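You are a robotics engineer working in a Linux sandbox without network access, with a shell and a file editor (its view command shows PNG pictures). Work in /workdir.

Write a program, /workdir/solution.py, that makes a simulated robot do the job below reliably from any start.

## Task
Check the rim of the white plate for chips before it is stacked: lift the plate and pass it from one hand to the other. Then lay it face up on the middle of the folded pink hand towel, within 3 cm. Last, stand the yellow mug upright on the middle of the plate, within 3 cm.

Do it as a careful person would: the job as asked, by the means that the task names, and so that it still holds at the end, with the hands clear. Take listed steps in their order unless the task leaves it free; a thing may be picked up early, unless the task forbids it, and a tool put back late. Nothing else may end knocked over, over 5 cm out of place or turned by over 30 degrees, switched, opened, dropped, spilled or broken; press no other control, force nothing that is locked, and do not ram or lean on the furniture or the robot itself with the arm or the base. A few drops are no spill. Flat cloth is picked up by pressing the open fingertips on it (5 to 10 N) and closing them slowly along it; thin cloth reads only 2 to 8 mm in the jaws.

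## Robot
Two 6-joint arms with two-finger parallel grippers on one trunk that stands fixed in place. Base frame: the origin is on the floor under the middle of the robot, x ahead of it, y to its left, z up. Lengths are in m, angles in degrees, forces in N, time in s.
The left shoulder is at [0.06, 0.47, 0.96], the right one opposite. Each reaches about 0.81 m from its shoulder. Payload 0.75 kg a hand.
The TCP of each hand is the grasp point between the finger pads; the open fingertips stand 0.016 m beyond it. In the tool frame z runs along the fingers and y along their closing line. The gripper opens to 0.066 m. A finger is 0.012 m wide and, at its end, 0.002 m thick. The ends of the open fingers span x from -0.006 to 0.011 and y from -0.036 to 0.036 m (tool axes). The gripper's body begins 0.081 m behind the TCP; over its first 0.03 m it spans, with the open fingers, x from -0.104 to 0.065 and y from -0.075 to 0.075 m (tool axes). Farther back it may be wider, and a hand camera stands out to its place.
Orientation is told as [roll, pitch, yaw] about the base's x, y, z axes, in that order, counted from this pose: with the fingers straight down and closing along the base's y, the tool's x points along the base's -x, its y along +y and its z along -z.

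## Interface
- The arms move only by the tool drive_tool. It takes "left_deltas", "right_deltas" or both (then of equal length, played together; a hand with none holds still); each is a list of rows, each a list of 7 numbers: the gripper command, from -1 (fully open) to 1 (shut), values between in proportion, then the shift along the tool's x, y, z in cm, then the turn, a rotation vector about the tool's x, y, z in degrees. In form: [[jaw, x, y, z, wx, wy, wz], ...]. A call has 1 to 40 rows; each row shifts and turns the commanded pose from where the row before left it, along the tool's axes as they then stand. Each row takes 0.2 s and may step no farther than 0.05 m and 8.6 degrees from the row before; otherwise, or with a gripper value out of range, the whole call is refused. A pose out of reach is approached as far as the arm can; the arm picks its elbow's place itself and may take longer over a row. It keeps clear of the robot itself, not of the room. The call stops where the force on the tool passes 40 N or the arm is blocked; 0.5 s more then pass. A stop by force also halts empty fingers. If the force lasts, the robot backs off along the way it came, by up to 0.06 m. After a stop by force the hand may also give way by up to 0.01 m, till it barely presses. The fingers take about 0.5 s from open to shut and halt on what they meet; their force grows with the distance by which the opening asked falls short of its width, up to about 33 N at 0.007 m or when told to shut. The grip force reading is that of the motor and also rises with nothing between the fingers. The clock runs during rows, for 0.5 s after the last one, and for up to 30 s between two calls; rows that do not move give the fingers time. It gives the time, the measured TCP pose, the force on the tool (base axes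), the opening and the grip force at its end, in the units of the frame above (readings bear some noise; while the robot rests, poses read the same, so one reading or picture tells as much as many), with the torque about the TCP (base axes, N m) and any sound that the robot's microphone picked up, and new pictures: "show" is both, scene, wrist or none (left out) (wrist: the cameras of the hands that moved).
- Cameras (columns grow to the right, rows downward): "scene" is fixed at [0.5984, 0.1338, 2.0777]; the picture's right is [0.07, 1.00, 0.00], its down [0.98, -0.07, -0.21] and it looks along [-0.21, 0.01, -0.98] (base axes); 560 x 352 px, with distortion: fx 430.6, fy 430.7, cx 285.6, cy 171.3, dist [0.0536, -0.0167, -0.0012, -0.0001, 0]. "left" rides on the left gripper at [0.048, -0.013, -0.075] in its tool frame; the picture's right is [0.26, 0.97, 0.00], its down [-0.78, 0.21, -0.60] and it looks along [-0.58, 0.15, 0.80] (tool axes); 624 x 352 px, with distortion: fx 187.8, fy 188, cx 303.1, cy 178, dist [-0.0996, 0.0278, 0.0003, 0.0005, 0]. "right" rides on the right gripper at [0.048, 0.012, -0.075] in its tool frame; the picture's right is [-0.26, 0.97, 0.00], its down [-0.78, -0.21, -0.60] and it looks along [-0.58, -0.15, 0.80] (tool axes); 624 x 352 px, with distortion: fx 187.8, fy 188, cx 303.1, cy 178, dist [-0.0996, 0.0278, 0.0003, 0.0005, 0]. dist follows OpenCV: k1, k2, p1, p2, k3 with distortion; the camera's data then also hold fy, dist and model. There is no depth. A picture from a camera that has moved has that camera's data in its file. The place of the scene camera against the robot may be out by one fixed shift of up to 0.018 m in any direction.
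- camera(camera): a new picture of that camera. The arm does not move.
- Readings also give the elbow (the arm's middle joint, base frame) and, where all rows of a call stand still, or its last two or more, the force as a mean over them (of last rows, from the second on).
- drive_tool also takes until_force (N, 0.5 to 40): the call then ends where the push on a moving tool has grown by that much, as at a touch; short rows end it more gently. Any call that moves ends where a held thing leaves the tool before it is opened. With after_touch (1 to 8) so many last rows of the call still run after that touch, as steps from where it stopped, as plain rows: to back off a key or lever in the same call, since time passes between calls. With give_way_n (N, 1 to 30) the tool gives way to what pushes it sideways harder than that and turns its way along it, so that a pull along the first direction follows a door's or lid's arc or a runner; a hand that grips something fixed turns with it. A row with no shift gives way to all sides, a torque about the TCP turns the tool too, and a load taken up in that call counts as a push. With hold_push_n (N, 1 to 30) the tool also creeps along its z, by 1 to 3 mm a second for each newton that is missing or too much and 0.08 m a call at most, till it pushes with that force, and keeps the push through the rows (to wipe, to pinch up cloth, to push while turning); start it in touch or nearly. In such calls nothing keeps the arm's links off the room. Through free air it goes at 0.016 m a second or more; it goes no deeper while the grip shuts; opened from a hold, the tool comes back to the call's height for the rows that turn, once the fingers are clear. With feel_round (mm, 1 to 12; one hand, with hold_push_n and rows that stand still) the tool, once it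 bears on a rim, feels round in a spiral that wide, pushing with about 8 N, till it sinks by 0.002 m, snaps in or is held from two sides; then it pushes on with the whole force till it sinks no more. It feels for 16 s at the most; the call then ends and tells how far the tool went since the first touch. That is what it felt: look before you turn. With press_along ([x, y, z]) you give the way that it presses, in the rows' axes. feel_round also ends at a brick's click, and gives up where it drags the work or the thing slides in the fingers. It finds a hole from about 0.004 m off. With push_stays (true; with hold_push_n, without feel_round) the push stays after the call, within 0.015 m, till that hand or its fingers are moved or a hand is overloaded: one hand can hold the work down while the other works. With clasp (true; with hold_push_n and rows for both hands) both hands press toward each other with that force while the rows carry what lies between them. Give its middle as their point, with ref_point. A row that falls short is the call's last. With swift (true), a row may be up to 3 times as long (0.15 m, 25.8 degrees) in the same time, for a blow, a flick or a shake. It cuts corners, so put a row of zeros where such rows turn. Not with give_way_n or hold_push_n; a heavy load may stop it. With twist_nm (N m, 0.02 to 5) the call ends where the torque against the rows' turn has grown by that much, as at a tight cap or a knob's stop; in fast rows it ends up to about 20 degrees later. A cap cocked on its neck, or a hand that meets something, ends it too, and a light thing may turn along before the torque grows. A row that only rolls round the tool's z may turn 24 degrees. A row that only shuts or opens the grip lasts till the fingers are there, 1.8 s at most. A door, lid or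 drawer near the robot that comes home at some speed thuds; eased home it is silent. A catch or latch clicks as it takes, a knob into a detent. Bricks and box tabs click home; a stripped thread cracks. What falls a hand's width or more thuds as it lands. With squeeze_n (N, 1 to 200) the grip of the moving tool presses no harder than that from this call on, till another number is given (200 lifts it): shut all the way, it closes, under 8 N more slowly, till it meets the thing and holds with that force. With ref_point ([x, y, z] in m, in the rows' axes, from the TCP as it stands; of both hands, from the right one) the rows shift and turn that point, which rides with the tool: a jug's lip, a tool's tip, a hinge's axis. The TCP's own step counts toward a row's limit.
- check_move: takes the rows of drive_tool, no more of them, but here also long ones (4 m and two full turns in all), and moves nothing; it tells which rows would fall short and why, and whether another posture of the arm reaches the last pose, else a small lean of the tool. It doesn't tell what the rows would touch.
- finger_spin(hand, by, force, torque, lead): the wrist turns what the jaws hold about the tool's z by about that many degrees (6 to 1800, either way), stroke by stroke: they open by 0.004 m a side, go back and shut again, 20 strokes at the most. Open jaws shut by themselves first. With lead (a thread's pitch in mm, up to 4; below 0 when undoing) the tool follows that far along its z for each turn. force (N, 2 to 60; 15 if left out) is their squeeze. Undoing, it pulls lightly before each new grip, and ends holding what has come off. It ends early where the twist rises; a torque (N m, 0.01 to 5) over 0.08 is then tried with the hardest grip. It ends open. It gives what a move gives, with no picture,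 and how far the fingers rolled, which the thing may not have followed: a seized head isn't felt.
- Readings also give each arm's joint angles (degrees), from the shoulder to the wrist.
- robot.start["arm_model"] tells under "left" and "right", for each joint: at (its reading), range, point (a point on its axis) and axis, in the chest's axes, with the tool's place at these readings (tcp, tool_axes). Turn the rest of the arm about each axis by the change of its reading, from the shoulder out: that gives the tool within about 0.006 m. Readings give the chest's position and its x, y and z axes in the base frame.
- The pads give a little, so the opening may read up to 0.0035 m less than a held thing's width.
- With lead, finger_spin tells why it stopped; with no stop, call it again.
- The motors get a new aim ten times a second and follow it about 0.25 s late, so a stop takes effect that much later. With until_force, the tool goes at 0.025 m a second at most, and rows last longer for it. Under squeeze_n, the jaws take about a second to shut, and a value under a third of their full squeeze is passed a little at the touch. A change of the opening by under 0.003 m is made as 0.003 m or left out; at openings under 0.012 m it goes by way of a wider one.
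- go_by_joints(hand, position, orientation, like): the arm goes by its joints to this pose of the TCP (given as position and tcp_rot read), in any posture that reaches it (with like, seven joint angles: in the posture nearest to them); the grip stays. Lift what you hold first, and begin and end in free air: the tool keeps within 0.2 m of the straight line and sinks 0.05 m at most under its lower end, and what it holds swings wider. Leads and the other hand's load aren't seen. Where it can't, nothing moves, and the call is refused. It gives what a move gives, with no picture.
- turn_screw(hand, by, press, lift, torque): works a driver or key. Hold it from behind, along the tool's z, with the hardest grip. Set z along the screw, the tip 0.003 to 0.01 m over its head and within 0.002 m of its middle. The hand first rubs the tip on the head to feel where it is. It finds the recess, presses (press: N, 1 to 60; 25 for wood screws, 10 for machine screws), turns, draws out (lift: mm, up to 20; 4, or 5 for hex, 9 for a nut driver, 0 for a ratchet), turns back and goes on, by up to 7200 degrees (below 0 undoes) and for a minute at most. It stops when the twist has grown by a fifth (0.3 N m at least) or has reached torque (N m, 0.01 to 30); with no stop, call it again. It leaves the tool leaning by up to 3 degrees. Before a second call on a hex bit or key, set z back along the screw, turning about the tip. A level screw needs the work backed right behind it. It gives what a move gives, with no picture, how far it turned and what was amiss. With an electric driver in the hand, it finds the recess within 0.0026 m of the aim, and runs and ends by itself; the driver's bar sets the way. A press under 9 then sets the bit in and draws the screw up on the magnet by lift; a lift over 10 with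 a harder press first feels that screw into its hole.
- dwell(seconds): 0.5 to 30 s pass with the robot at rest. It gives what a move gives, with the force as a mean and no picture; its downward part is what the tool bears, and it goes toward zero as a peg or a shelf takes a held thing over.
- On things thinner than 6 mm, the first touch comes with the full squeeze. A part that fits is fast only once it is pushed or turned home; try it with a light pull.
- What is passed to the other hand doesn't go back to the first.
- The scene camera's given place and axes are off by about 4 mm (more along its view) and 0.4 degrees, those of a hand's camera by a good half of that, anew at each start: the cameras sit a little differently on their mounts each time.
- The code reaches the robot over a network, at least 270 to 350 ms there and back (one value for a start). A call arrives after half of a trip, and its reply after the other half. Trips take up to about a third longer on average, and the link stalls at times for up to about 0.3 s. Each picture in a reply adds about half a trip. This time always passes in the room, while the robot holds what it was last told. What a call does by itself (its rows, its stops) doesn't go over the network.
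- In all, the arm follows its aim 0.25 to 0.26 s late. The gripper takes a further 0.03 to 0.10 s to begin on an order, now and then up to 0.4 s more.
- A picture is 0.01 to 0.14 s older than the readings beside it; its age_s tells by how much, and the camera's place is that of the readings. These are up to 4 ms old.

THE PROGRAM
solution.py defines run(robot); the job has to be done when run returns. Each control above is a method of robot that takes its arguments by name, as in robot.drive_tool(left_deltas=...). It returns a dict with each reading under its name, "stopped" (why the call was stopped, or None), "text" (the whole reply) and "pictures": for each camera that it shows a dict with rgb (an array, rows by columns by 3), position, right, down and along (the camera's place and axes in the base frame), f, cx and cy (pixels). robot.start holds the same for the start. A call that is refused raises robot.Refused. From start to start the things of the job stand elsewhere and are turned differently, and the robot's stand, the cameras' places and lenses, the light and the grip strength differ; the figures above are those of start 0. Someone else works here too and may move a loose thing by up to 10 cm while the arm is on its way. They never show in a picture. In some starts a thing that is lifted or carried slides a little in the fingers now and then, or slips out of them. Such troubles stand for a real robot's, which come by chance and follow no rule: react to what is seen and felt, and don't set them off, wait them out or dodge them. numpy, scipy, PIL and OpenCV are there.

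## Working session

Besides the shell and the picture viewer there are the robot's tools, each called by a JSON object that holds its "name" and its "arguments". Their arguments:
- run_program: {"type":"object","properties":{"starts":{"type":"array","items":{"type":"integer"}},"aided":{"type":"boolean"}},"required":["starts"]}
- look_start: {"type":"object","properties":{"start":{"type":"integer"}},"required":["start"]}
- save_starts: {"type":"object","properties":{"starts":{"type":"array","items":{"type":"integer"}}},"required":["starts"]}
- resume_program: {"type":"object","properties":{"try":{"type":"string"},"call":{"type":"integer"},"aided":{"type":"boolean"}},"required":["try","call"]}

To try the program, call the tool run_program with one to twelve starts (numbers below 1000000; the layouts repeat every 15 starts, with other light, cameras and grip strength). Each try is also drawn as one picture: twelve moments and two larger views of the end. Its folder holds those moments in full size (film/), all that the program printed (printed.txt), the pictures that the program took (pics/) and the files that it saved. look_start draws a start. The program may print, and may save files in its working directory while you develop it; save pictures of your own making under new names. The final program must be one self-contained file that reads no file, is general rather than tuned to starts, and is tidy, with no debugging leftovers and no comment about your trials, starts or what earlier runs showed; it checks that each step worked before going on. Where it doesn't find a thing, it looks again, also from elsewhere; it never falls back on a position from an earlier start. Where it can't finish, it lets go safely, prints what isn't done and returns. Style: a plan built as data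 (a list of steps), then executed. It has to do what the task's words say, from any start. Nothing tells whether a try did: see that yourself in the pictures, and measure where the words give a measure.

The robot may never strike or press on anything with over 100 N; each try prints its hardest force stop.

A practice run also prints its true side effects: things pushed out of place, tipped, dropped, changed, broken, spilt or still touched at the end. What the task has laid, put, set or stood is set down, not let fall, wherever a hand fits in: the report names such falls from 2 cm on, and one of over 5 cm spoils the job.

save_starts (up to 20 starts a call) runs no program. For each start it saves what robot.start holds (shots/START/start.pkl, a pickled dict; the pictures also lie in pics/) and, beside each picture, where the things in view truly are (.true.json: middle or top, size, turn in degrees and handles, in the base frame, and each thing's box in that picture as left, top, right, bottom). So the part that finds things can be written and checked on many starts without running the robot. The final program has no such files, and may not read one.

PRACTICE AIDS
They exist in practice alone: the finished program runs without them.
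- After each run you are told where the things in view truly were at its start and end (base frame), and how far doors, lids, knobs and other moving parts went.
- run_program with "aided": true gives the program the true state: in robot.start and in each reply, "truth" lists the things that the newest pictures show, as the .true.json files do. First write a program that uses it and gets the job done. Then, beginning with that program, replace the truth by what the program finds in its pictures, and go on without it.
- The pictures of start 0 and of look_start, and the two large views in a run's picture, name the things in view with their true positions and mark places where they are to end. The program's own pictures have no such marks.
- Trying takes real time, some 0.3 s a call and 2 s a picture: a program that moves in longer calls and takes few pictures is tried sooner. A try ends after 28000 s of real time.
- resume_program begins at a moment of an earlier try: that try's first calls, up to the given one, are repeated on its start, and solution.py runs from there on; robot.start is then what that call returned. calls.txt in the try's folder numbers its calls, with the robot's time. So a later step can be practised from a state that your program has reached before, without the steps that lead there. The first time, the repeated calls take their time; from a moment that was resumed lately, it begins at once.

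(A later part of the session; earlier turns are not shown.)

```bash
cd /workdir/dev && python summ.py '017_*' 2>&1 | tail -30; grep -n -E "^#|spotmug|glaze" ../runs/017_start77/trace.txt | head -60; cat ../runs/017_start77/printed.txt
```

```text
017_start55 P [-5 5] axis [ 6 20] box [2 1] tw [6 0] ptilt 4 mtilt 5 seen .77 .65 .65 .83 .69 .56 .85 .81 .34 lgap6.5-6.7 rgap5.1-7.0 Fmax 31
017_start69 P [3 2] axis [-2 7] box [ -2 -12] tw [0 0] ptilt 2 mtilt 3 seen .80 .70 .6 .59 .78 .7 .57 .75 .71 .38 lgap4.9-5.0 rgap3.8-6.5 Fmax 34
017_start70 P [4 2] axis [0 9] box [-12 -6] tw [5 0] ptilt 5 mtilt 8 seen .72 .51 .54 .51 .84 .72 .6 .93 .72 .35 lgap4.0-4.0 rgap3.6-5.6 Fmax 31
017_start72 P [14 5] axis [-1 0] box [ -7 -18] tw [0 0] ptilt 7 mtilt 3 seen .88 .8 .60 .59 .70 .58 .50 .85 .8 .41 lgap4.0-4.3 rgap4.0-4.3 Fmax 31
017_start77 P [-10  5] axis [-282 -91] box [-297 -104] tw [0 0] ptilt 9 mtilt 0 seen .82 .65 .68 .81 .76 .58 .27 .36 .32 .29 .35 .37 .35 .23 lgap5.5-5.6 rgap3.6-3.6 Fmax 17
017_start78 P [-1 4] axis [ 8 21] box [0 3] tw [1 0] ptilt 5 mtilt 8 seen .93 .70 .56 .76 .69 .55 .92 .80 .36 lgap3.7-4.7 rgap5.3-6.8 Fmax 31
017_start82 P [11 1] axis [-4 7] box [ -6 -12] tw [0 0] ptilt 3 mtilt 1 seen .74 .66 .67 .78 .59 .6 .67 .79 .67 .49 lgap3.7-5.6 rgap3.6-4.3 Fmax 31
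017_start84 P [2 1] axis [-2 9] box [ 1 -11] tw [0 0] ptilt 9 mtilt 6 MUGMOVED0.06 seen .89 .69 .65 .81 .74 .58 .83 .73 .25 lgap4.2-5.0 rgap3.8-5.5 Fmax 32
017_start94 P [4 1] axis [4 7] box [ 3 -13] tw [0 0] ptilt 5 mtilt 2 seen .84 .71 .63 .69 .6 .65 .77 .71 .47 lgap4.4-5.6 rgap4.8-5.6 Fmax 20
017_start95 P [8 9] axis [-4 13] box [-13 -5] tw [0 0] ptilt 4 mtilt 3 seen .97 .57 .61 .9 .70 .57 .83 .72 .53 lgap5.7-6.1 rgap4.9-6.1 Fmax 29
112:   # spotmug [ 0.397 -0.178  0.955] [-1.075 -0.446] 0.275
113:   # glaze 0.227
138:   # spotmug [ 0.415 -0.17   0.937] [-3.725  0.702] 0.367
139:   # glaze 0.219
164:   # spotmug [ 0.411 -0.172  0.94 ] [-1.495  3.312] 0.325
165:   # glaze 0.223
190:   # spotmug [ 0.42  -0.271  0.985] [14.787  8.391] 0.292
191:   # glaze 0.176
216:   # spotmug [ 0.417 -0.171  0.933] [-5.348  8.366] 0.35
217:   # glaze 0.222
242:   # spotmug [ 0.395 -0.18   0.956] [-2.097  3.388] 0.375
243:   # glaze 0.219
268:   # spotmug [ 0.394 -0.182  0.957] [2.017 5.553] 0.358
269:   # glaze 0.217
294:   # spotmug [ 0.437 -0.281  0.981] [11.849  0.885] 0.233
295:   # glaze 0.183
fetch the mug: the right hand's camera doesn't show the mug's rim
fetch the mug: the right hand's camera doesn't show the mug's rim
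fetch the mug: the right hand's camera doesn't show the mug's rim
fetch the mug: the right hand's camera doesn't show the mug's rim
fetch the mug: the right hand's camera doesn't show the mug's rim
fetch the mug: the right hand's camera doesn't show the mug's rim
fetch the mug: the right hand's camera doesn't show the mug's rim
fetch the mug: the right hand's camera doesn't show the mug's rim
Not done: fetch the mug; stand the mug on the plate
```

```bash
cd /workdir/dev && sed -n 1,520p core.py
```

```text
"""Pass the white plate from hand to hand, lay it on the pink towel and stand the yellow mug on it."""
from collections import Counter
from contextlib import suppress
from dataclasses import dataclass
from itertools import product
from typing import Callable

import cv2
import numpy as np
from scipy.ndimage import map_coordinates
from scipy.optimize import least_squares
from scipy.spatial.transform import Rotation

# Sizes of the things (m, degrees).
COUNTER_Z = 0.86
PLATE_RADIUS = 0.105
PLATE_FOOT_RADIUS = 0.06
PLATE_HEIGHT = 0.024
PLATE_DEPTH = 0.019
PLATE_SLOPE = 13.0
TOWEL_SIZE = np.array([0.238, 0.176])
TOWEL_HEIGHT = 0.055
TOWEL_GIVE = 0.005
MUG_RADIUS = 0.039
MUG_BORE = 0.0345
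MUG_HEIGHT = 0.095
MUG_HANDLE = 0.078
LAID_RIM_Z = COUNTER_Z + TOWEL_HEIGHT - TOWEL_GIVE + PLATE_HEIGHT
MUG_FOOT_Z = LAID_RIM_Z - PLATE_DEPTH

# The hands and how they work (m, degrees).
OPEN = 0.066
HAND_LENGTH = 0.2
FULL_STRETCH = 0.583
LOAD_SAG = 2.5
PLATE_BITE = 0.0105
MUG_BITE = 0.022
PINCH_DIPS = (63, 78)
HANDLE_SHARE = 0.008
BESIDE_TOWEL = 0.21
CARRY_Z = 1.06
CLEAR_Z = 1.07
ALLOWED_MISS = 0.03
TOLERANCE = 0.025
TRIES = 8

# Points on the outside of the gripper's body and of its nearly shut fingers (tool axes).
HAND_POINTS = np.array([*product(np.linspace(-0.104, 0.065, 5), (-0.075, 0.075), (-0.081, -0.13, -0.18)),
                        *product((-0.025, 0.03), (-0.04, 0.04), (-0.06,)),
                        *product((-0.015, 0.02), (-0.025, 0.025), (-0.03,)),
                        *product((-0.006, 0.011), (-0.012, 0.012), (0.016,))])

UP = np.array([0.0, 0.0, 1.0])
FINGERS_DOWN = np.diag([-1.0, 1.0, -1.0])


# ---------------------------------------------------------------- geometry

def unit(v):
    return v / np.linalg.norm(v, axis=-1, keepdims=True)


def level(v):
    """The horizontal part of a vector."""
    return v * [1.0, 1.0, 0.0]


def apart(a, b):
    """Horizontal distance between two points."""
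    return float(np.linalg.norm(level(a - b)))


def turn(axis, degrees):
    return Rotation.from_euler(axis, degrees, degrees=True).as_matrix()


def toward(heading):
    return turn("z", heading)[:, 0]


def heading_of(v):
    return float(np.degrees(np.arctan2(v[1], v[0])))


def angle_between(a, b):
    return float(np.degrees(np.arccos(np.clip(unit(a) @ unit(b), -1, 1))))


def circle_points(centre, normal, radius, count):
    """Points round one circle, or round each of many, that lies roughly level."""
    angle = np.linspace(0, 2 * np.pi, count, endpoint=False)[:, None]
    u = unit(np.cross([0.0, 1.0, 0.0], normal))[..., None, :]
    v = np.cross(normal[..., None, :], u)
    return centre[..., None, :] + radius * (np.cos(angle) * u + np.sin(angle) * v)


@dataclass
class Rim:
    """The rim of the plate or of the mug; seen is the share of it that a picture bears out."""
    centre: np.ndarray
    normal: np.ndarray
    seen: float = 1.0


@dataclass
class Towel:
    """The middle of the towel's top and the heading of its long side."""
    centre: np.ndarray
    heading: float

    def outside(self, points):
        """How far each point lies outside the towel's outline."""
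        return (np.abs((points - self.centre) @ turn("z", self.heading))[..., :2] - TOWEL_SIZE / 2).max(axis=-1)


# ---------------------------------------------------------------- pictures

def project(picture, points):
    """Pixels (column, row) of points in the base frame; far outside the picture where it can't show them."""
    axes = np.array([picture["right"], picture["down"], picture["along"]])
    local = (points - np.asarray(picture["position"])) @ axes.T
    depth = np.maximum(local[..., 2], 1e-3)
    x, y = local[..., 0] / depth, local[..., 1] / depth
    k1, k2, p1, p2, k3 = picture.get("dist", np.zeros(5))
    r2 = np.minimum(x * x + y * y, 6.0)
    scale = 1 + r2 * (k1 + r2 * (k2 + r2 * k3))
    column = picture["f"] * (x * scale + 2 * p1 * x * y + p2 * (r2 + 2 * x * x))
    row = picture.get("fy", picture["f"]) * (y * scale + p1 * (r2 + 2 * y * y) + 2 * p2 * x * y)
    return np.stack([picture["cx"] + column, picture["cy"] + row], axis=-1)


def sample(image, pixels):
    """Values of a one-channel image at the pixels; NaN outside it."""
    return map_coordinates(image, [pixels[..., 1], pixels[..., 0]], order=1, cval=np.nan)


def ramp(value, low, high):
    return np.clip((value - low) / (high - low), 0, 1)


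def whiteness(rgb):
    return rgb.min(axis=-1)


def yellowness(rgb):
    return (rgb[..., :2].min(axis=-1) - rgb[..., 2]) / (rgb.max(axis=-1) + 0.15)


def pinkness(rgb):
    return (rgb[..., ::2].min(axis=-1) - rgb[..., 1]) / (rgb.max(axis=-1) + 0.15)


def saturation(rgb):
    return np.ptp(rgb, axis=-1) / (rgb.max(axis=-1) + 0.15)


def raw_colours(picture):
    return (picture["rgb"] / 255.0).astype(np.float32)


def colours(picture):
    """The picture without its colour cast: white is (1, 1, 1)."""
    return (picture["rgb"] / picture["white"]).astype(np.float32)


class Chart:
    """The counter as a picture shows it, redrawn from straight above for things at one height."""
    CELL = 0.003

    def __init__(self, picture, rgb, z):
        x, y = np.mgrid[0.12:0.95:self.CELL, -0.85:0.8:self.CELL]
        self.points = np.stack([x, y, np.full_like(x, z)], axis=-1)
        self.rgb = cv2.remap(rgb, project(picture, self.points).astype(np.float32), None, cv2.INTER_LINEAR)

    def offsets(self, reach):
        n = int(reach / self.CELL) + 1
        return np.mgrid[-n:n + 1, -n:n + 1] * self.CELL

    @staticmethod
    def mean(values, region):
        """For every place, the mean of the values over the region laid round that place."""
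        kernel = (region / region.sum()).astype(np.float32)
        return cv2.filter2D(values.astype(np.float32), -1, kernel, borderType=cv2.BORDER_CONSTANT)

    def ring_mean(self, values, inner, outer):
        radius = np.hypot(*self.offsets(outer))
        return self.mean(values, (radius >= inner) & (radius <= outer))

    def roundness(self, values, radius, full_step):
        """For every place, the share of a circle round it across which the values fall outward."""
        smooth = cv2.GaussianBlur(values.astype(np.float32), (0, 0), 1.0)
        slope = np.array(np.gradient(smooth))
        slope /= np.maximum(np.hypot(*slope), full_step / 4)
        offsets = self.offsets(radius + self.CELL)
        ring = np.abs(np.hypot(*offsets) - radius) <= self.CELL
        kernels = (-offsets / radius * ring / ring.sum()).astype(np.float32)
        return sum(cv2.filter2D(s, -1, k, borderType=cv2.BORDER_CONSTANT) for s, k in zip(slope, kernels))

    def best(self, score):
        cell = np.unravel_index(np.argmax(score), score.shape)
        return float(score[cell]), self.points[cell]


def outline(picture, centre, normal, radius, count):
    """A circle's pixels and the outward direction at each of them."""
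    pixels = project(picture, circle_points(centre, normal, radius, count))
    along = np.roll(pixels, -1, axis=-2) - np.roll(pixels, 1, axis=-2)
    return pixels, unit(np.stack([-along[..., 1], along[..., 0]], axis=-1) + 1e-9)


def fit_rim(picture, feature, guess, radius, slack, lean_slack, spans=(4.0, 2.5, 1.5)):
    """Fits a circle of known radius to the edge near the guess at which the feature falls outward.

    slack (m, along each axis) and lean_slack (degrees) tell how far the guess may be off.
    """
    count = 120
    spread = np.r_[slack, np.radians([lean_slack, lean_slack])]

    def posed(state):
        change = state * spread
        return guess.centre + change[:3], unit(guess.normal + np.r_[change[3:], 0.0])

    state, seen = np.zeros(5), 0.0
    for span in spans:
        pixels, outward = outline(picture, *posed(state), radius, count)
        steps = np.arange(-span, span + 0.01, 0.125)
        line = pixels[:, None] + steps[:, None] * outward[:, None]
        fall = sum(sample(feature, line - d * outward[:, None]) - sample(feature, line + d * outward[:, None])
                   for d in (0.5, 1.0)) / 2
        fall = np.nan_to_num(fall)
        peak = fall.argmax(axis=1)
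        found = (fall.max(axis=1) > 0.03) & (peak > 0) & (peak < len(steps) - 1)
        if found.sum() < count / 5:
            return Rim(*posed(state), 0.0)
        edge = line[np.arange(count), peak]

        def misses(s):
            fitted = project(picture, circle_points(*posed(s), radius, count))
            return ((fitted - edge) * outward).sum(axis=1)[found]

        weight = np.ones(found.sum())
        for _ in range(3):
            state = least_squares(lambda s: np.r_[weight * misses(s), s], state).x
            weight = 1 / np.sqrt(1 + (misses(state) / (span / 4)) ** 2)
        seen = float((np.abs(misses(state)) < 0.8).sum() / count)
    return Rim(*posed(state), seen)


def find_plate(picture):
    """The rim of the plate, on the counter or above it; None if the picture doesn't show it."""
    rgb = raw_colours(picture)
    candidates = []
    for z in np.arange(COUNTER_Z + PLATE_HEIGHT, CLEAR_Z + 0.02, 0.04):
        chart = Chart(picture, rgb, z)
        white = whiteness(chart.rgb)
        pale = ramp(white, 0.25, 0.4) * ramp(-saturation(chart.rgb), -0.35, -0.25)
        score = chart.roundness(white, PLATE_RADIUS, 0.1) * chart.ring_mean(pale, 0.5 * PLATE_RADIUS, 0.95 * PLATE_RADIUS) ** 2
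        candidates.append(chart.best(score))
    score, centre = max(candidates, key=lambda c: c[0])
    rim = fit_rim(picture, whiteness(rgb), Rim(centre, UP), PLATE_RADIUS, (0.02, 0.02, 0.05), 2.0)
    DBG.append(('plate', score, rim.seen))
    return rim if score > 0.45 and rim.seen > 0.5 else None


def plate_colour(picture, plate):
    """The colour that the plate's white has in this picture."""
    points = np.vstack([circle_points(plate.centre, plate.normal, share * PLATE_RADIUS, 40) for share in (0.4, 0.85)])
    pixels = project(picture, points)
    return np.array([np.nanmedian(sample(picture["rgb"][..., c].astype(float), pixels)) for c in range(3)])


def at_height(picture, point, z):
    """The point moved along its line of sight to the given height."""
    eye = np.asarray(picture["position"])
    return eye + (point - eye) * (z - eye[2]) / (point[2] - eye[2])


def pink_cells(picture):
    """A chart at half the towel's height, its cells that are surely pink, and those that may be pink in shadow."""
    chart = Chart(picture, cv2.GaussianBlur(colours(picture), (0, 0), 0.7), COUNTER_Z + TOWEL_HEIGHT / 2)
    red, green, blue = np.moveaxis(chart.rgb, -1, 0)
    reddish = red - green > 0.025 + 0.12 * red
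    sure = reddish & (blue - green > 0.04 * (red - green)) & (green > 0.33 * red) & (red > 0.2)
    likely = reddish & (blue - green > -0.15 * (red - green)) & (green > 0.4 * red - 0.08)
    return chart, *(cv2.morphologyEx(m.astype(np.uint8), cv2.MORPH_OPEN, np.ones((3, 3))) for m in (sure, likely))


def find_towel(picture):
    """The towel, if the picture shows its whole outline; else None."""
    chart, sure, likely = pink_cells(picture)
    count, labels = cv2.connectedComponents(cv2.morphologyEx(likely, cv2.MORPH_OPEN, np.ones((7, 7))))
    votes = np.bincount(labels[sure > 0], minlength=count + 1)[1:]
    cells = labels == 1 + votes.argmax()
    if votes.max() * chart.CELL ** 2 < 0.4 * np.prod(TOWEL_SIZE):
        return None
    centre, size, heading = cv2.minAreaRect(chart.points[cells][:, :2].astype(np.float32))
    excess = np.array(sorted(size, reverse=True)) - TOWEL_SIZE
    filled = cells.sum() * chart.CELL ** 2 / np.prod(size)
    DBG.append(('towel', excess[0], excess[1], filled, votes.max() * chart.CELL ** 2 / np.prod(TOWEL_SIZE)))
    if excess.min() < -0.022 or excess.max() > 0.025 or filled < 0.8:
        return None
    return Towel(np.r_[centre, COUNTER_Z + TOWEL_HEIGHT], heading + 90 * (size[1] > size[0]))


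def towel_stayed(picture, towel):
    """Whether what can be seen of a partly hidden towel agrees with where it was."""
    chart, sure, _ = pink_cells(picture)
    outside = towel.outside(chart.points)
    strayed = sure[(outside > 0.008) & (outside < 0.11)].sum() * chart.CELL ** 2
    DBG.append(('strayed cm2', strayed * 1e4))
    return strayed < 0.0003


def find_mug(picture):
    """The rim of the yellow mug that stands upright on the counter; None if the picture doesn't show it."""
    rgb = colours(picture)
    chart = Chart(picture, rgb, COUNTER_Z + MUG_HEIGHT)
    yellow = yellowness(chart.rgb)
    grey = ramp(-saturation(chart.rgb), -0.38, -0.25)
    glaze = ramp(yellow, 0.12, 0.25) * ramp(chart.rgb[..., 1] / (chart.rgb[..., 0] + 0.01), 0.65, 0.75)
    shaded = ramp(-chart.ring_mean(chart.rgb[..., 1], 0, 0.8 * MUG_BORE), -0.85, -0.7)
    lit = ramp(chart.ring_mean(chart.rgb[..., 1] > 0.2, 0, 0.9 * MUG_BORE), 0.03, 0.15)
    score, centre = chart.best(chart.roundness(-yellow, MUG_BORE, 0.15) * shaded * lit
                               * chart.ring_mean(grey, 0, 0.8 * MUG_BORE)
                               * chart.ring_mean(glaze, MUG_BORE + 0.001, MUG_RADIUS + 0.001))
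    rim = fit_rim(picture, -yellowness(rgb), Rim(centre, UP), MUG_BORE, (0.01, 0.01, 0.001), 0.5, (2.5, 2.0))
    DBG.append(('mug', score, rim.seen))
    return rim if score > 0.3 else None


def find_mug_on_plate(picture, plate):
    """The rim of the mug that stands upright on the plate, a thin yellow ring on white; None if it isn't there."""
    z = MUG_FOOT_Z + MUG_HEIGHT
    chart = Chart(picture, colours(picture), z)
    lines = cv2.morphologyEx(yellowness(chart.rgb), cv2.MORPH_TOPHAT, np.ones((7, 7)))
    over_plate = np.linalg.norm(level(chart.points - plate.centre), axis=-1) < PLATE_RADIUS
    ring = chart.ring_mean(ramp(lines, 0.03, 0.1), MUG_BORE, MUG_RADIUS + 0.001)
    inside = chart.ring_mean(ramp(lines, 0.03, 0.1), 0.7 * MUG_BORE, 0.85 * MUG_BORE)
    score, centre = chart.best((ring - 0.3 * inside) * over_plate)
    DBG.append(('mug on plate', score))
    return Rim(centre, UP) if score > 0.5 else None


def spot_rim(picture, feature, guess, radius, slack, lean_slack):
    """A rim in a hand camera's picture, where the guess may be off by many pixels."""
    spread = np.r_[[slack] * 3, np.radians([lean_slack, lean_slack])]
    random = np.random.default_rng(0)
    states = random.normal(size=(6000, 5))
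    for blur in (5.0, 4.0, 3.0, 2.0, 1.5, 1.0):
        smooth = cv2.GaussianBlur(feature, (0, 0), blur)
        change = states * spread
        centres = guess.centre + change[:, :3]
        normals = unit(guess.normal + np.pad(change[:, 3:], ((0, 0), (0, 1))))
        pixels, outward = outline(picture, centres, normals, radius, 48)
        fall = sample(smooth, pixels - blur * outward) - sample(smooth, pixels + blur * outward)
        score = np.tanh(np.nan_to_num(fall, nan=0.04) / 0.15).mean(axis=1) - 0.004 * (states ** 2).sum(axis=1)
        order = np.argsort(-score)
        best = states[order[:60]]
        states = np.vstack([best, best.repeat(25, axis=0)
                            + random.multivariate_normal(np.zeros(5), 0.4 * np.cov(best.T), 25 * len(best))])
    return fit_rim(picture, feature, Rim(centres[order[0]], normals[order[0]]), radius, [0.005] * 3, 2.0)


def lip_glaze(picture, mug):
    """How yellow the mug's lip is in this picture."""
    lip = circle_points(mug.centre, mug.normal, MUG_RADIUS - 0.001, 48)
    return np.percentile(np.nan_to_num(sample(yellowness(colours(picture)), project(picture, lip))), 85)


def handle_direction(picture, mug):
    """The level direction in which the mug's handle stands out; zero where the picture doesn't show it."""
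    body = np.vstack([circle_points(mug.centre - drop * mug.normal, mug.normal, MUG_RADIUS + 0.003, 24)
                      for drop in (0, MUG_HEIGHT)])
    glazed = ramp(yellowness(colours(picture)) / max(lip_glaze(picture, mug), 0.1), 0.65, 0.85)
    cv2.fillConvexPoly(glazed, cv2.convexHull(project(picture, body).astype(np.int32)), 0)
    directions = np.array([toward(heading) for heading in range(0, 360, 5)])
    bow = [(0.05, 0.016), (0.058, 0.017), (0.066, 0.022), (0.072, 0.032), (0.072, 0.045)]
    score = np.mean([np.nan_to_num(sample(glazed, project(picture, mug.centre + out * directions - drop * mug.normal)))
                     for out, drop in bow], axis=0)
    DBG.append(('handle', score.max(), 5 * score.argmax()))
    return directions[score.argmax()] if score.max() > 0.35 else np.zeros(3)


# ---------------------------------------------------------------- the arms

class Trouble(Exception):
    """A step did not work out."""


def attitude(heading, dip, roll):
    """Tool axes for fingers that point along the heading, dip below the level and are rolled about themselves."""
    return turn("z", heading) @ turn("y", dip - 90) @ FINGERS_DOWN @ turn("z", roll)


def leaning(normal):
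    """The shortest turn that takes the vertical to the given direction."""
    return Rotation.align_vectors([normal], [UP])[0].as_matrix()


def raised(axes, degrees):
    """The same tool axes with the fingers pointing that much higher."""
    return Rotation.from_rotvec(unit(np.cross(axes[:, 2], UP)) * degrees, degrees=True).as_matrix() @ axes


class Arm:
    """One arm: its readings, the pose it was last sent to, and its moves."""

    def __init__(self, robot, name):
        self.robot, self.name = robot, name
        self.side = 1 if name == "left" else -1
        self.edgewise = -90 * self.side
        self.shoulder = np.array(robot.start["chest position"]) + [0.06, 0.47 * self.side, 0.0]
        self.note(robot.start)
        self.aim, self.aim_axes = self.position, self.axes
        self.opening = OPEN

    def note(self, reply):
        """Takes the readings from a reply; after a stop the aim is where the tool has got to."""
        self.position = np.array(reply[self.name + "_position"])
        self.axes = Rotation.from_euler("xyz", reply[self.name + "_tcp_rot"], degrees=True).as_matrix() @ FINGERS_DOWN
        self.gap = reply[self.name + "_finger_gap"]
        if reply.get("stopped"):
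            self.aim, self.aim_axes = self.position, self.axes
        return reply.get("stopped")

    def holds(self):
        return self.opening == 0 and 0.0015 < self.gap < 0.025

    def heading_to(self, point):
        return heading_of(point - self.shoulder)

    def reaches(self, position, axes):
        return np.linalg.norm(position - HAND_LENGTH * axes[:, 2] - self.shoulder) < FULL_STRETCH

    def flattened(self, position, axes):
        """The pose with the fingers pointing as much higher as the arm needs to reach it."""
        for lean in range(50):
            if self.reaches(position, raised(axes, lean)):
                return position, raised(axes, lean)
        raise Trouble(f"the place is out of the {self.name} hand's reach")

    def swing_to(self, position, axes):
        """Goes by the joints through free air, with the elbow up and the forearm unrolled."""
        wrist_roll = 90 if abs(axes[2, 1]) > 0.5 else 0
        try:
            reply = self.robot.go_by_joints(
                hand=self.name, position=position.tolist(),
                orientation=Rotation.from_matrix(axes @ FINGERS_DOWN).as_euler("xyz", degrees=True).tolist(),
                like=[-self.side * self.heading_to(position), 0, 0, 100, 0, 20, wrist_roll])
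        except self.robot.Refused:
            self.move(position, axes)
            return
        self.aim, self.aim_axes = position, axes
        if stopped := self.note(reply):
            raise Trouble(stopped)

    def path(self, position, axes, pace):
        """Poses from the present aim on, in an arc round the shoulder so that the wrist need not flip."""
        first, last = self.heading_to(self.aim), self.heading_to(position)
        start, end = turn("z", -first) @ (self.aim - self.shoulder), turn("z", -last) @ (position - self.shoulder)
        start_axes = turn("z", -first) @ self.aim_axes
        twist = Rotation.from_matrix(start_axes.T @ turn("z", -last) @ axes).as_rotvec()
        degrees = np.degrees(np.linalg.norm(twist)) + abs(last - first)
        count = int(min(40, max(np.linalg.norm(position - self.aim) / pace, degrees / 5) + 1))
        poses = []
        for share in np.linspace(0, 1, count + 1):
            swing = turn("z", first + share * (last - first))
            poses.append((self.shoulder + swing @ (start + share * (end - start)),
                          swing @ start_axes @ Rotation.from_rotvec(share * twist).as_matrix()))
        return poses

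    def drive(self, rows):
        jaw = 1 - 2 * self.opening / OPEN
        return self.note(self.robot.drive_tool(**{self.name + "_deltas": [[jaw, *map(float, row)] for row in rows]}))

    def move(self, position, axes=None, pace=0.02):
        """Sends the tool to a pose, by at most pace (m) a row."""
        loaded = self.holds()
        poses = self.path(position, self.aim_axes if axes is None else axes, pace)
        rows = [np.r_[100 * a.T @ (q - p), Rotation.from_matrix(a.T @ b).as_rotvec(degrees=True)]
                for (p, a), (q, b) in zip(poses, poses[1:])]
        stopped = self.drive(rows)
        if not stopped:
            self.aim, self.aim_axes = poses[-1]
        if loaded and not self.holds():
            raise Trouble(f"the {self.name} hand lost its load")
        if stopped:
            raise Trouble(stopped)

    def shift(self, by, pace=0.02):
        self.move(self.aim + by, pace=pace)

    def rise_to(self, z):
        if self.aim[2] < z:
            self.shift((z - self.aim[2]) * UP, 0.015)

    def reach(self, position, axes):
        """Like move, and then makes up for the sag and friction of the joints."""
        self.move(position + 0.004 * UP, axes, 0.01)
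        for _ in range(3):
            miss = position - self.position
            if np.linalg.norm(miss * [1, 1, 0.6]) < 0.0025:
                break
            self.shift(miss * [0.9, 0.9, 1.1], 0.01)

    def set_jaws(self, opening):
        self.opening = opening
        if self.drive(np.zeros((3, 6))):
            self.drive(np.zeros((3, 6)))

    def open_wide(self):
        if self.opening != OPEN:
            self.set_jaws(OPEN)

    def lower_till_borne(self, farthest):
        """Sinks in small steps till the tool falls behind its aim; tells whether it came to that."""
        step, lags = 0.004, [self.position[2] - self.aim[2]]
        for _ in range(int(farthest / step)):
            self.shift(-step * UP)
            lags.append(self.position[2] - self.aim[2])
```

```bash
cd /workdir/dev && sed -n 520,1000p core.py
```

```text
            lags.append(self.position[2] - self.aim[2])
            if lags[-1] - min(lags[-7:]) > 0.006:
                return True
        return False

    def park(self, inward=0.0):
        """Takes the empty hand up and out of the way, fingers down."""
        self.rise_to(CLEAR_Z)
        heading = -self.side * inward
        self.swing_to(self.shoulder + 0.27 * toward(heading) + 0.19 * UP, attitude(heading, 85, 0))


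# ---------------------------------------------------------------- grips

def plate_grip(arm, plate, heading, steeper=0.0):
    """The tool's pose with one finger over and one under the plate's sloping rim."""
    lean = leaning(plate.normal)
    inward = attitude(heading, PLATE_SLOPE, 0)[:, 2]
    offset = PLATE_BITE * inward - PLATE_RADIUS * toward(heading) + 0.012 * np.tan(np.radians(steeper)) * UP
    return plate.centre + lean @ offset, lean @ attitude(heading, PLATE_SLOPE + steeper, arm.edgewise)


def carry_plate(arm, place, heading, z):
    """Brings the held plate over the place, level, with its rim at height z."""
    position, axes = plate_grip(arm, Rim(level(place) + z * UP, UP), heading)
    arm.move(position, raised(axes, LOAD_SAG), 0.015)


def release_plate(arm):
    """Frees the rim by raising the upper finger, as the lower one has little room, and draws the hand off it."""
    above = arm.position + 0.007 * UP
    arm.move(above)
    arm.set_jaws(0.016)
    arm.reach(above, arm.aim_axes)
    arm.set_jaws(0.03)
    arm.shift(-0.04 * arm.aim_axes[:, 2], 0.005)
    arm.shift(0.03 * UP - 0.008 * arm.aim_axes[:, 2], 0.01)
    arm.rise_to(CLEAR_Z)


def mug_grip(arm, mug, side, dip):
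    """The tool's pose astride the mug's wall, on its left (side 1) or right (-1) as seen from the shoulder."""
    wall = (MUG_RADIUS + MUG_BORE) / 2
    heading = arm.heading_to(mug.centre) + side * np.degrees(np.arcsin(wall / apart(mug.centre, arm.shoulder)))
    lean = leaning(mug.normal)
    offset = wall * toward(heading + 90 * side) - MUG_BITE * UP
    return arm.flattened(mug.centre + lean @ offset, lean @ attitude(heading, dip, 0))


@dataclass
class MugHold:
    """How the mug was taken: where it stood, its foot and rim from the tool, and the tool's axes at heading 0."""
    origin: np.ndarray
    foot_in_tool: np.ndarray
    rim_in_tool: np.ndarray
    upright: np.ndarray

    def pose(self, arm, foot):
        """The tool's pose that has the mug's foot at the given place, as upright as the arm's reach lets it."""
        position = foot
        for lean in range(30):
            for _ in range(3):
                axes = raised(turn("z", arm.heading_to(position)) @ self.upright, lean)
                position = foot - axes @ self.foot_in_tool + MUG_BORE * np.sin(np.radians(lean)) * UP
            if arm.reaches(position, axes):
                DBG.append(('lean', lean))
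                return position, axes
        raise Trouble(f"the {arm.name} hand can't stand the mug that far out")


def release_mug(arm):
    arm.set_jaws(0.06)
    arm.move(*arm.flattened(arm.aim + (MUG_BITE + 0.06) * UP, arm.aim_axes), 0.01)
    arm.move(*arm.flattened(arm.aim + 0.06 * UP - 0.06 * unit(level(arm.aim_axes[:, 2])), arm.aim_axes), 0.015)
    arm.park()


# ---------------------------------------------------------------- the job

class Job:
    """The steps of the job and what has been seen so far."""

    def __init__(self, robot):
        self.robot = robot
        self.left, self.right = Arm(robot, "left"), Arm(robot, "right")
        self.white = {}
        self.plate = self.towel = self.mug = None
        self.handle = np.zeros(3)
        self.perch = None
        self.scene_to_hand = np.zeros(3)
        self.mug_hold = None
        self.passed = self.plate_laid = self.mug_stood = False

    # Looking

    def picture(self, camera):
        """A new picture, with the colour that white has in it."""
        picture = self.robot.camera(camera=camera)["pictures"][camera]
        return {**picture, "camera": camera, "white": self.white.get(camera, np.full(3, 215.0))}

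    def learn_white(self, picture, plate):
        picture["white"] = self.white.setdefault(picture["camera"], plate_colour(picture, plate))

    def views(self):
        """The scene as it is, then with the free hands at other places, and last these hands' own views."""
        yield "scene"
        free = [arm for arm in (self.left, self.right) if not arm.holds()]
        for cameras, places in ((["scene"], (0, 45)), ([arm.name for arm in free], (45, 20, 0))):
            for inward in places:
                for arm in free:
                    arm.park(inward)
                    arm.open_wide()
                yield from cameras

    def seek(self, name, finder):
        for camera in self.views():
            if found := finder(self.picture(camera)):
                return found
        raise Trouble(f"the {name} is not to be seen")

    def see_plate(self, picture):
        plate = find_plate(picture)
        if plate:
            self.plate = plate
            self.learn_white(picture, plate)
        return plate

    def see_towel(self, picture):
        towel = find_towel(picture)
        self.towel = towel or self.towel
        return towel

    def see_mug(self, picture):
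        mug = self.plate_laid and find_mug_on_plate(picture, self.plate) or find_mug(picture)
        if mug:
            self.mug, self.handle = mug, handle_direction(picture, mug)
        return mug

    def survey(self):
        picture = self.picture("scene")
        for name, finder in (("plate", self.see_plate), ("towel", self.see_towel), ("mug", self.see_mug)):
            if not finder(picture):
                self.seek(name, finder)
                picture = self.picture("scene")
        self.perch = self.plate.centre

    def spot_plate(self, arm, guess, slack, lean_slack, least_seen):
        """The plate's rim as the hand's own camera has it."""
        picture = self.picture(arm.name)
        plate = spot_rim(picture, whiteness(raw_colours(picture)), guess, PLATE_RADIUS, slack, lean_slack)
        DBG.append(('spot', (plate.centre - guess.centre) * 1e3, np.degrees(plate.normal[:2]), plate.seen))
        if plate.seen < least_seen or angle_between(plate.normal, UP) > 35:
            raise Trouble(f"the {arm.name} hand's camera doesn't show the plate's rim")
        self.learn_white(picture, plate)
        return plate

    def spot_mug(self, guess, slack, lean_slack):
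        """The mug's rim and the direction of its handle, as the right hand's camera has them."""
        picture = self.picture("right")
        mug = spot_rim(picture, -yellowness(colours(picture)), guess, MUG_BORE, slack, lean_slack)
        DBG.append(('spotmug', mug.centre, np.degrees(mug.normal[:2]), mug.seen))
        DBG.append(('glaze', lip_glaze(picture, mug)))
        if mug.seen < 0.45 or lip_glaze(picture, mug) < 0.3 or angle_between(mug.normal, UP) > 30:
            raise Trouble("the right hand's camera doesn't show the mug's rim")
        return mug, handle_direction(picture, mug)

    # Room for the hand

    def clearance(self, points):
        """How far each point is from the counter, the towel, the mug and what the plate first lay on."""
        def from_block(sideways, top):
            return np.maximum(sideways, points[:, 2] - top)

        gaps = [points[:, 2] - COUNTER_Z, from_block(self.towel.outside(points), self.towel.centre[2]) + 2 * TOWEL_GIVE]
        for centre, radius in ((self.mug.centre, MUG_RADIUS), (self.perch, MUG_HANDLE),
                               (self.mug.centre + (MUG_HANDLE - 0.015) * self.handle, 0.015)):
            sideways = np.linalg.norm(level(points - centre), axis=1) - radius
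            gaps.append(from_block(sideways - 0.015, COUNTER_Z + MUG_HEIGHT))
        return np.min(gaps, axis=0)

    def approach(self, arm, plate, steepenings):
        """The heading and added dip nearest to the arm's own at which a hand at the plate's rim has room."""
        def cost(choice):
            position, axes = plate_grip(arm, plate, *choice)
            points = np.vstack([position + (HAND_POINTS - [0, 0, back]) @ axes.T for back in (0, 0.05)])
            crowding = np.maximum(0.012 - self.clearance(points), 0).sum()
            return crowding + 1e-4 * abs(choice[0] - straight) + 3e-4 * choice[1]

        straight = arm.heading_to(plate.centre)
        best = min(product(straight + np.arange(-48, 49, 3), steepenings), key=cost)
        DBG.append(('approach', best[0] - straight, best[1], cost(best)))
        return best

    # The plate

    def face_plate(self, arm, z=None):
        """Brings the hand before the plate, following it if it is moved meanwhile, and sights its rim from there."""
        self.seek("plate", self.see_plate)
        for _ in range(3):
            centre = self.plate.centre if z is None else level(self.plate.centre) + z * UP
            heading, above = arm.heading_to(centre), max(0.085, CARRY_Z - centre[2])
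            arm.swing_to(centre - 0.16 * toward(heading) + above * UP,
                         attitude(heading, np.degrees(np.arctan2(above, 0.16)) - 15, arm.edgewise))
            self.see_plate(self.picture("scene"))
            if apart(centre, self.plate.centre) < 0.02:
                break
        arm.open_wide()
        return self.spot_plate(arm, Rim(centre, UP), 0.018, 7.0, 0.45)

    def grip_plate(self, arm, plate, heading, steeper=0.0):
        position, axes = plate_grip(arm, plate, heading, steeper)
        arm.move(position - 0.05 * raised(axes, steeper)[:, 2] + 0.004 * UP, axes)
        plate = self.spot_plate(arm, plate, 0.01, 1.5, 0.35)
        for _ in range(2):
            arm.reach(*plate_grip(arm, plate, heading, steeper))
            plate = self.spot_plate(arm, plate, 0.005, 1.0, 0.28)
            miss = arm.axes.T @ (plate_grip(arm, plate, heading, steeper)[0] - arm.position)
            DBG.append(('miss', miss * 1e3))
            if all(np.abs(miss) < (0.007, 0.007, 0.0035)):
                break
        arm.set_jaws(0)
        if not arm.holds():
            raise Trouble(f"the {arm.name} hand missed the plate's rim")

    def lift_plate(self):
        """Takes up the plate from where it lies: with the left hand before the pass, with the right one after it."""
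        arm = self.right if self.passed else self.left
        plate = self.face_plate(arm)
        rim_z = (plate.centre[2] + self.plate.centre[2]) / 2
        heading, steeper = arm.heading_to(plate.centre), 0.0
        if rim_z < LAID_RIM_Z + 0.02 and (self.passed or apart(self.plate.centre, self.perch) > 0.03):
            lying = Rim(level(self.plate.centre) + max(rim_z, COUNTER_Z + PLATE_HEIGHT) * UP, plate.normal)
            heading, steeper = self.approach(arm, lying, range(0, 31, 3))
            position, axes = plate_grip(arm, plate, heading, steeper)
            arm.opening = 0.024
            arm.move(level(position) - 0.05 * toward(heading) + CARRY_Z * UP, axes)
        self.grip_plate(arm, plate, heading, steeper)
        arm.move(arm.aim + 0.07 * UP, raised(arm.aim_axes, steeper + LOAD_SAG), 0.008)
        arm.rise_to(CARRY_Z)

    def pass_plate(self):
        giver, taker = self.left, self.right
        heading = taker.heading_to(self.towel.centre)
        radius = np.clip(apart(self.towel.centre, taker.shoulder), 0.6, 0.68)
        meeting = level(taker.shoulder) + radius * toward(heading) + CARRY_Z * UP
        taker.swing_to(meeting - 0.17 * toward(heading) + 0.09 * UP, attitude(heading, PLATE_SLOPE, taker.edgewise))
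        carry_plate(giver, meeting, giver.heading_to(meeting), CARRY_Z)
        plate = self.face_plate(taker, giver.position[2])
        self.grip_plate(taker, plate, taker.heading_to(plate.centre))
        giver.set_jaws(OPEN)
        self.passed = True
        giver.shift(-0.07 * giver.aim_axes[:, 2], 0.015)
        giver.park()
        taker.set_jaws(0)
        if not taker.holds():
            raise Trouble("the right hand lost the plate")

    def plate_offset(self, z):
        """From the middle of the plate, whose rim is at height z, to that of the towel; None if the towel was moved."""
        picture = self.picture("scene")
        if not self.see_plate(picture):
            raise Trouble("the plate is not to be seen over the towel")
        self.plate.centre = at_height(picture, self.plate.centre, z)
        DBG.append(('offset', level(self.towel.centre - self.plate.centre) * 1e3))
        return level(self.towel.centre - self.plate.centre) if towel_stayed(picture, self.towel) else None

    def uncover_towel(self):
        """Takes the plate aside to see the whole towel."""
        arm = self.right
        arm.rise_to(CLEAR_Z + 0.02)
        heading = max(arm.heading_to(self.towel.centre) - 45, 0)
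        carry_plate(arm, arm.shoulder + 0.5 * toward(heading), heading, CLEAR_Z + 0.02)
        self.seek("towel", self.see_towel)

    def lay_plate(self):
        arm = self.right
        self.see_mug(self.picture("scene"))
        heading, _ = self.approach(arm, Rim(level(self.towel.centre) + LAID_RIM_Z * UP, UP), [0])
        carry_plate(arm, self.towel.centre, heading, max(CARRY_Z, arm.aim[2]))
        for height in (0.06, 0.03):
            offset = self.plate_offset(arm.position[2] - 0.005)
            if offset is None:
                self.uncover_towel()
                raise Trouble("the towel has been moved")
            arm.move(level(arm.aim) + offset + 0.003 * toward(heading) + (LAID_RIM_Z + height) * UP, pace=0.01)
        if not arm.lower_till_borne(0.07):
            raise Trouble("the plate did not come to rest on the towel")
        release_plate(arm)
        offset = self.plate_offset(LAID_RIM_Z)
        if offset is None or np.linalg.norm(offset) > TOLERANCE:
            raise Trouble("the plate lies off the towel's middle")
        self.plate_laid = True

    def confirm_plate(self):
        """Makes sure that the plate has stayed on the towel's middle; if not, the right hand is freed for it."""
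        picture = self.picture("scene")
        if self.see_plate(picture):
            self.plate.centre = at_height(picture, self.plate.centre, LAID_RIM_Z)
        if apart(self.plate.centre, self.towel.centre) > ALLOWED_MISS:
            self.let_go()
            self.plate_laid = False
            raise Trouble("the plate has been moved")

    # The mug

    def pinch_dip(self):
        """The steepest dip of the fingers with which the hand can also stand the mug on the plate."""
        arm, (flattest, steepest) = self.right, PINCH_DIPS
        over = level(self.plate.centre) + (MUG_FOOT_Z + MUG_HEIGHT + 0.03) * UP
        return max((dip for dip in range(flattest, steepest + 1) if arm.reaches(over, attitude(arm.heading_to(over), dip, 0))),
                   default=flattest)

    def grip_mug(self):
        arm, dip = self.right, self.pinch_dip()
        self.seek("upright mug", self.see_mug)
        for _ in range(3):
            centre = self.mug.centre
            position, axes = mug_grip(arm, Rim(centre + self.scene_to_hand, UP), 1, dip)
            position = position + MUG_BITE * UP - 0.015 * unit(level(axes[:, 2]))
            arm.swing_to(*arm.flattened(position + 0.105 * UP, axes))
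            arm.opening = 0.04
            arm.move(*arm.flattened(position + 0.055 * UP, axes))
            self.see_mug(self.picture("scene"))
            if apart(centre, self.mug.centre) < 0.015:
                break
        mug, handle = self.spot_mug(Rim(self.mug.centre + self.scene_to_hand, UP), 0.015, 5.0)
        self.scene_to_hand = level(mug.centre - self.mug.centre)
        side = -1 if handle @ axes[:, 1] > 0.3 else 1
        position, axes = mug_grip(arm, mug, side, dip)
        arm.move(*arm.flattened(position + (MUG_BITE + 0.034) * mug.normal, axes), 0.01)
        mug, _ = self.spot_mug(mug, 0.004, 2.0)
        position, axes = mug_grip(arm, mug, side, dip)
        arm.reach(position, axes)
        arm.set_jaws(0)
        if not arm.holds():
            raise Trouble("the right hand missed the mug's wall")
        foot = mug.centre - MUG_HEIGHT * mug.normal + HANDLE_SHARE * handle
        self.mug_hold = MugHold(foot, axes.T @ (foot - position), axes.T @ (mug.centre - position),
                                turn("z", -arm.heading_to(position)) @ axes)

    def mug_slid(self):
        """Whether the hand's camera shows the mug hanging lower than it was gripped."""
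        arm, picture = self.right, self.picture("right")
        gripped = Rim(arm.position + arm.axes @ self.mug_hold.rim_in_tool, UP)
        mug = spot_rim(picture, -yellowness(colours(picture)), gripped, MUG_BORE, 0.009, 4.0)
        DBG.append(('inhand', (mug.centre - gripped.centre) * 1e3, np.degrees(mug.normal[:2]), mug.seen))
        return mug.seen > 0.25 and gripped.centre[2] - mug.centre[2] > 0.012

    def fetch_mug(self):
        """Takes the mug low over the counter to the towel's side; if it has slid by then, sets it down for a new grip."""
        self.grip_mug()
        arm, hold = self.right, self.mug_hold
        from_edge = np.clip(self.towel.centre[0] - self.mug.centre[0], 0, 0.025)
        foot = hold.origin + [from_edge, 0, 0.062]
        arm.move(*hold.pose(arm, foot), 0.01)
        way = level(self.towel.centre + self.scene_to_hand - foot)
        if np.linalg.norm(way) > BESIDE_TOWEL:
            arm.move(*hold.pose(arm, foot + way - BESIDE_TOWEL * unit(way)))
        if self.mug_slid() and arm.lower_till_borne(0.1):
            release_mug(arm)
            raise Trouble("the mug slid in the fingers")

    def stand_mug(self):
        arm, hold = self.right, self.mug_hold
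        self.confirm_plate()
        plate = Rim(level(self.plate.centre + self.scene_to_hand) + LAID_RIM_Z * UP, UP)
        for place in (arm.aim + arm.aim_axes @ hold.foot_in_tool, plate.centre - 0.05 * toward(arm.heading_to(plate.centre))):
            arm.move(*hold.pose(arm, level(place) + (MUG_FOOT_Z + 0.075) * UP))
        with suppress(Trouble):
            plate = self.spot_plate(arm, plate, 0.012, 2.5, 0.2)
        middle = level(plate.centre - PLATE_DEPTH * plate.normal) + MUG_FOOT_Z * UP
        arm.move(*hold.pose(arm, middle + 0.06 * UP), 0.01)
        position, axes = hold.pose(arm, middle + 0.03 * UP)
        arm.move(position, axes, 0.008)
        arm.shift(level(position - arm.position) - 0.008 * UP, 0.005)
        if not arm.lower_till_borne(0.06):
            raise Trouble("the mug did not come to rest on the plate")
        release_mug(arm)
        self.inspect()

    def inspect(self):
        """Measures the result with the hands clear."""
        self.plate_offset(LAID_RIM_Z)
        mug = self.seek("upright mug", self.see_mug)
        miss = max(apart(mug.centre + share * self.handle, self.plate.centre) for share in (0, 2 * HANDLE_SHARE))
        print(f"The plate lies {100 * apart(self.plate.centre, self.towel.centre):.1f} cm from the towel's middle, "
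              f"the mug stands {100 * miss:.1f} cm from the plate's middle.")
        if miss > TOLERANCE:
            raise Trouble("the mug stands off the plate's middle")
        self.mug_stood = True

    # After trouble

    def draw_back(self):
        """Lifts what is still held, and takes each empty hand clear of the things."""
        for arm in (self.left, self.right):
            with suppress(Trouble, self.robot.Refused):
                arm.set_jaws(arm.opening)
                if arm.holds():
                    arm.move(*arm.flattened(level(arm.aim) + max(arm.aim[2], CARRY_Z) * UP, arm.aim_axes), 0.01)
                elif arm.aim[2] < CLEAR_Z + 0.05:
                    arm.set_jaws(arm.opening or 0.02)
                    arm.shift(-0.05 * arm.aim_axes[:, 2], 0.01)
                    arm.park()

    def let_go(self):
        """Sets down what a hand still holds: the mug where it was taken, the plate on the towel."""
        for arm in (arm for arm in (self.left, self.right) if arm.holds()):
            with suppress(Trouble, self.robot.Refused):
                if self.plate_laid:
                    arm.move(*self.mug_hold.pose(arm, level(self.mug_hold.origin) + (MUG_FOOT_Z + 0.072) * UP))
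                else:
                    carry_plate(arm, self.towel.centre, arm.heading_to(self.towel.centre), CARRY_Z)
                arm.shift(-0.035 * UP, 0.01)
                if arm.lower_till_borne(0.2):
                    (release_mug if self.plate_laid else release_plate)(arm)


@dataclass(frozen=True)
class Step:
    name: str
    act: Callable[[Job], None]
    done: Callable[[Job], bool]


PLAN = [
    Step("find the plate, the towel and the mug", Job.survey, lambda job: job.perch is not None),
    Step("lift the plate", Job.lift_plate, lambda job: job.plate_laid or job.left.holds() or job.right.holds()),
    Step("pass the plate to the other hand", Job.pass_plate, lambda job: job.passed),
    Step("lay the plate on the towel", Job.lay_plate, lambda job: job.plate_laid),
    Step("fetch the mug", Job.fetch_mug, lambda job: job.mug_stood or job.right.holds()),
    Step("stand the mug on the plate", Job.stand_mug, lambda job: job.mug_stood),
]


def run(robot):
    """Carries out the first step of the plan that isn't done, till all are."""
    job, tries = Job(robot), Counter()
    while step := next((step for step in PLAN if not step.done(job)), None):
        tries[step] += 1
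        if tries[step] > TRIES:
            job.let_go()
            print("Not done:", "; ".join(rest.name for rest in PLAN[PLAN.index(step):] if not rest.done(job)))
            return
        DBG.append(("STEP", step.name))
        try:
            step.act(job)
        except (Trouble, robot.Refused) as trouble:
            print(f"{step.name}: {trouble}")
            job.draw_back()
    print("Done.")
```

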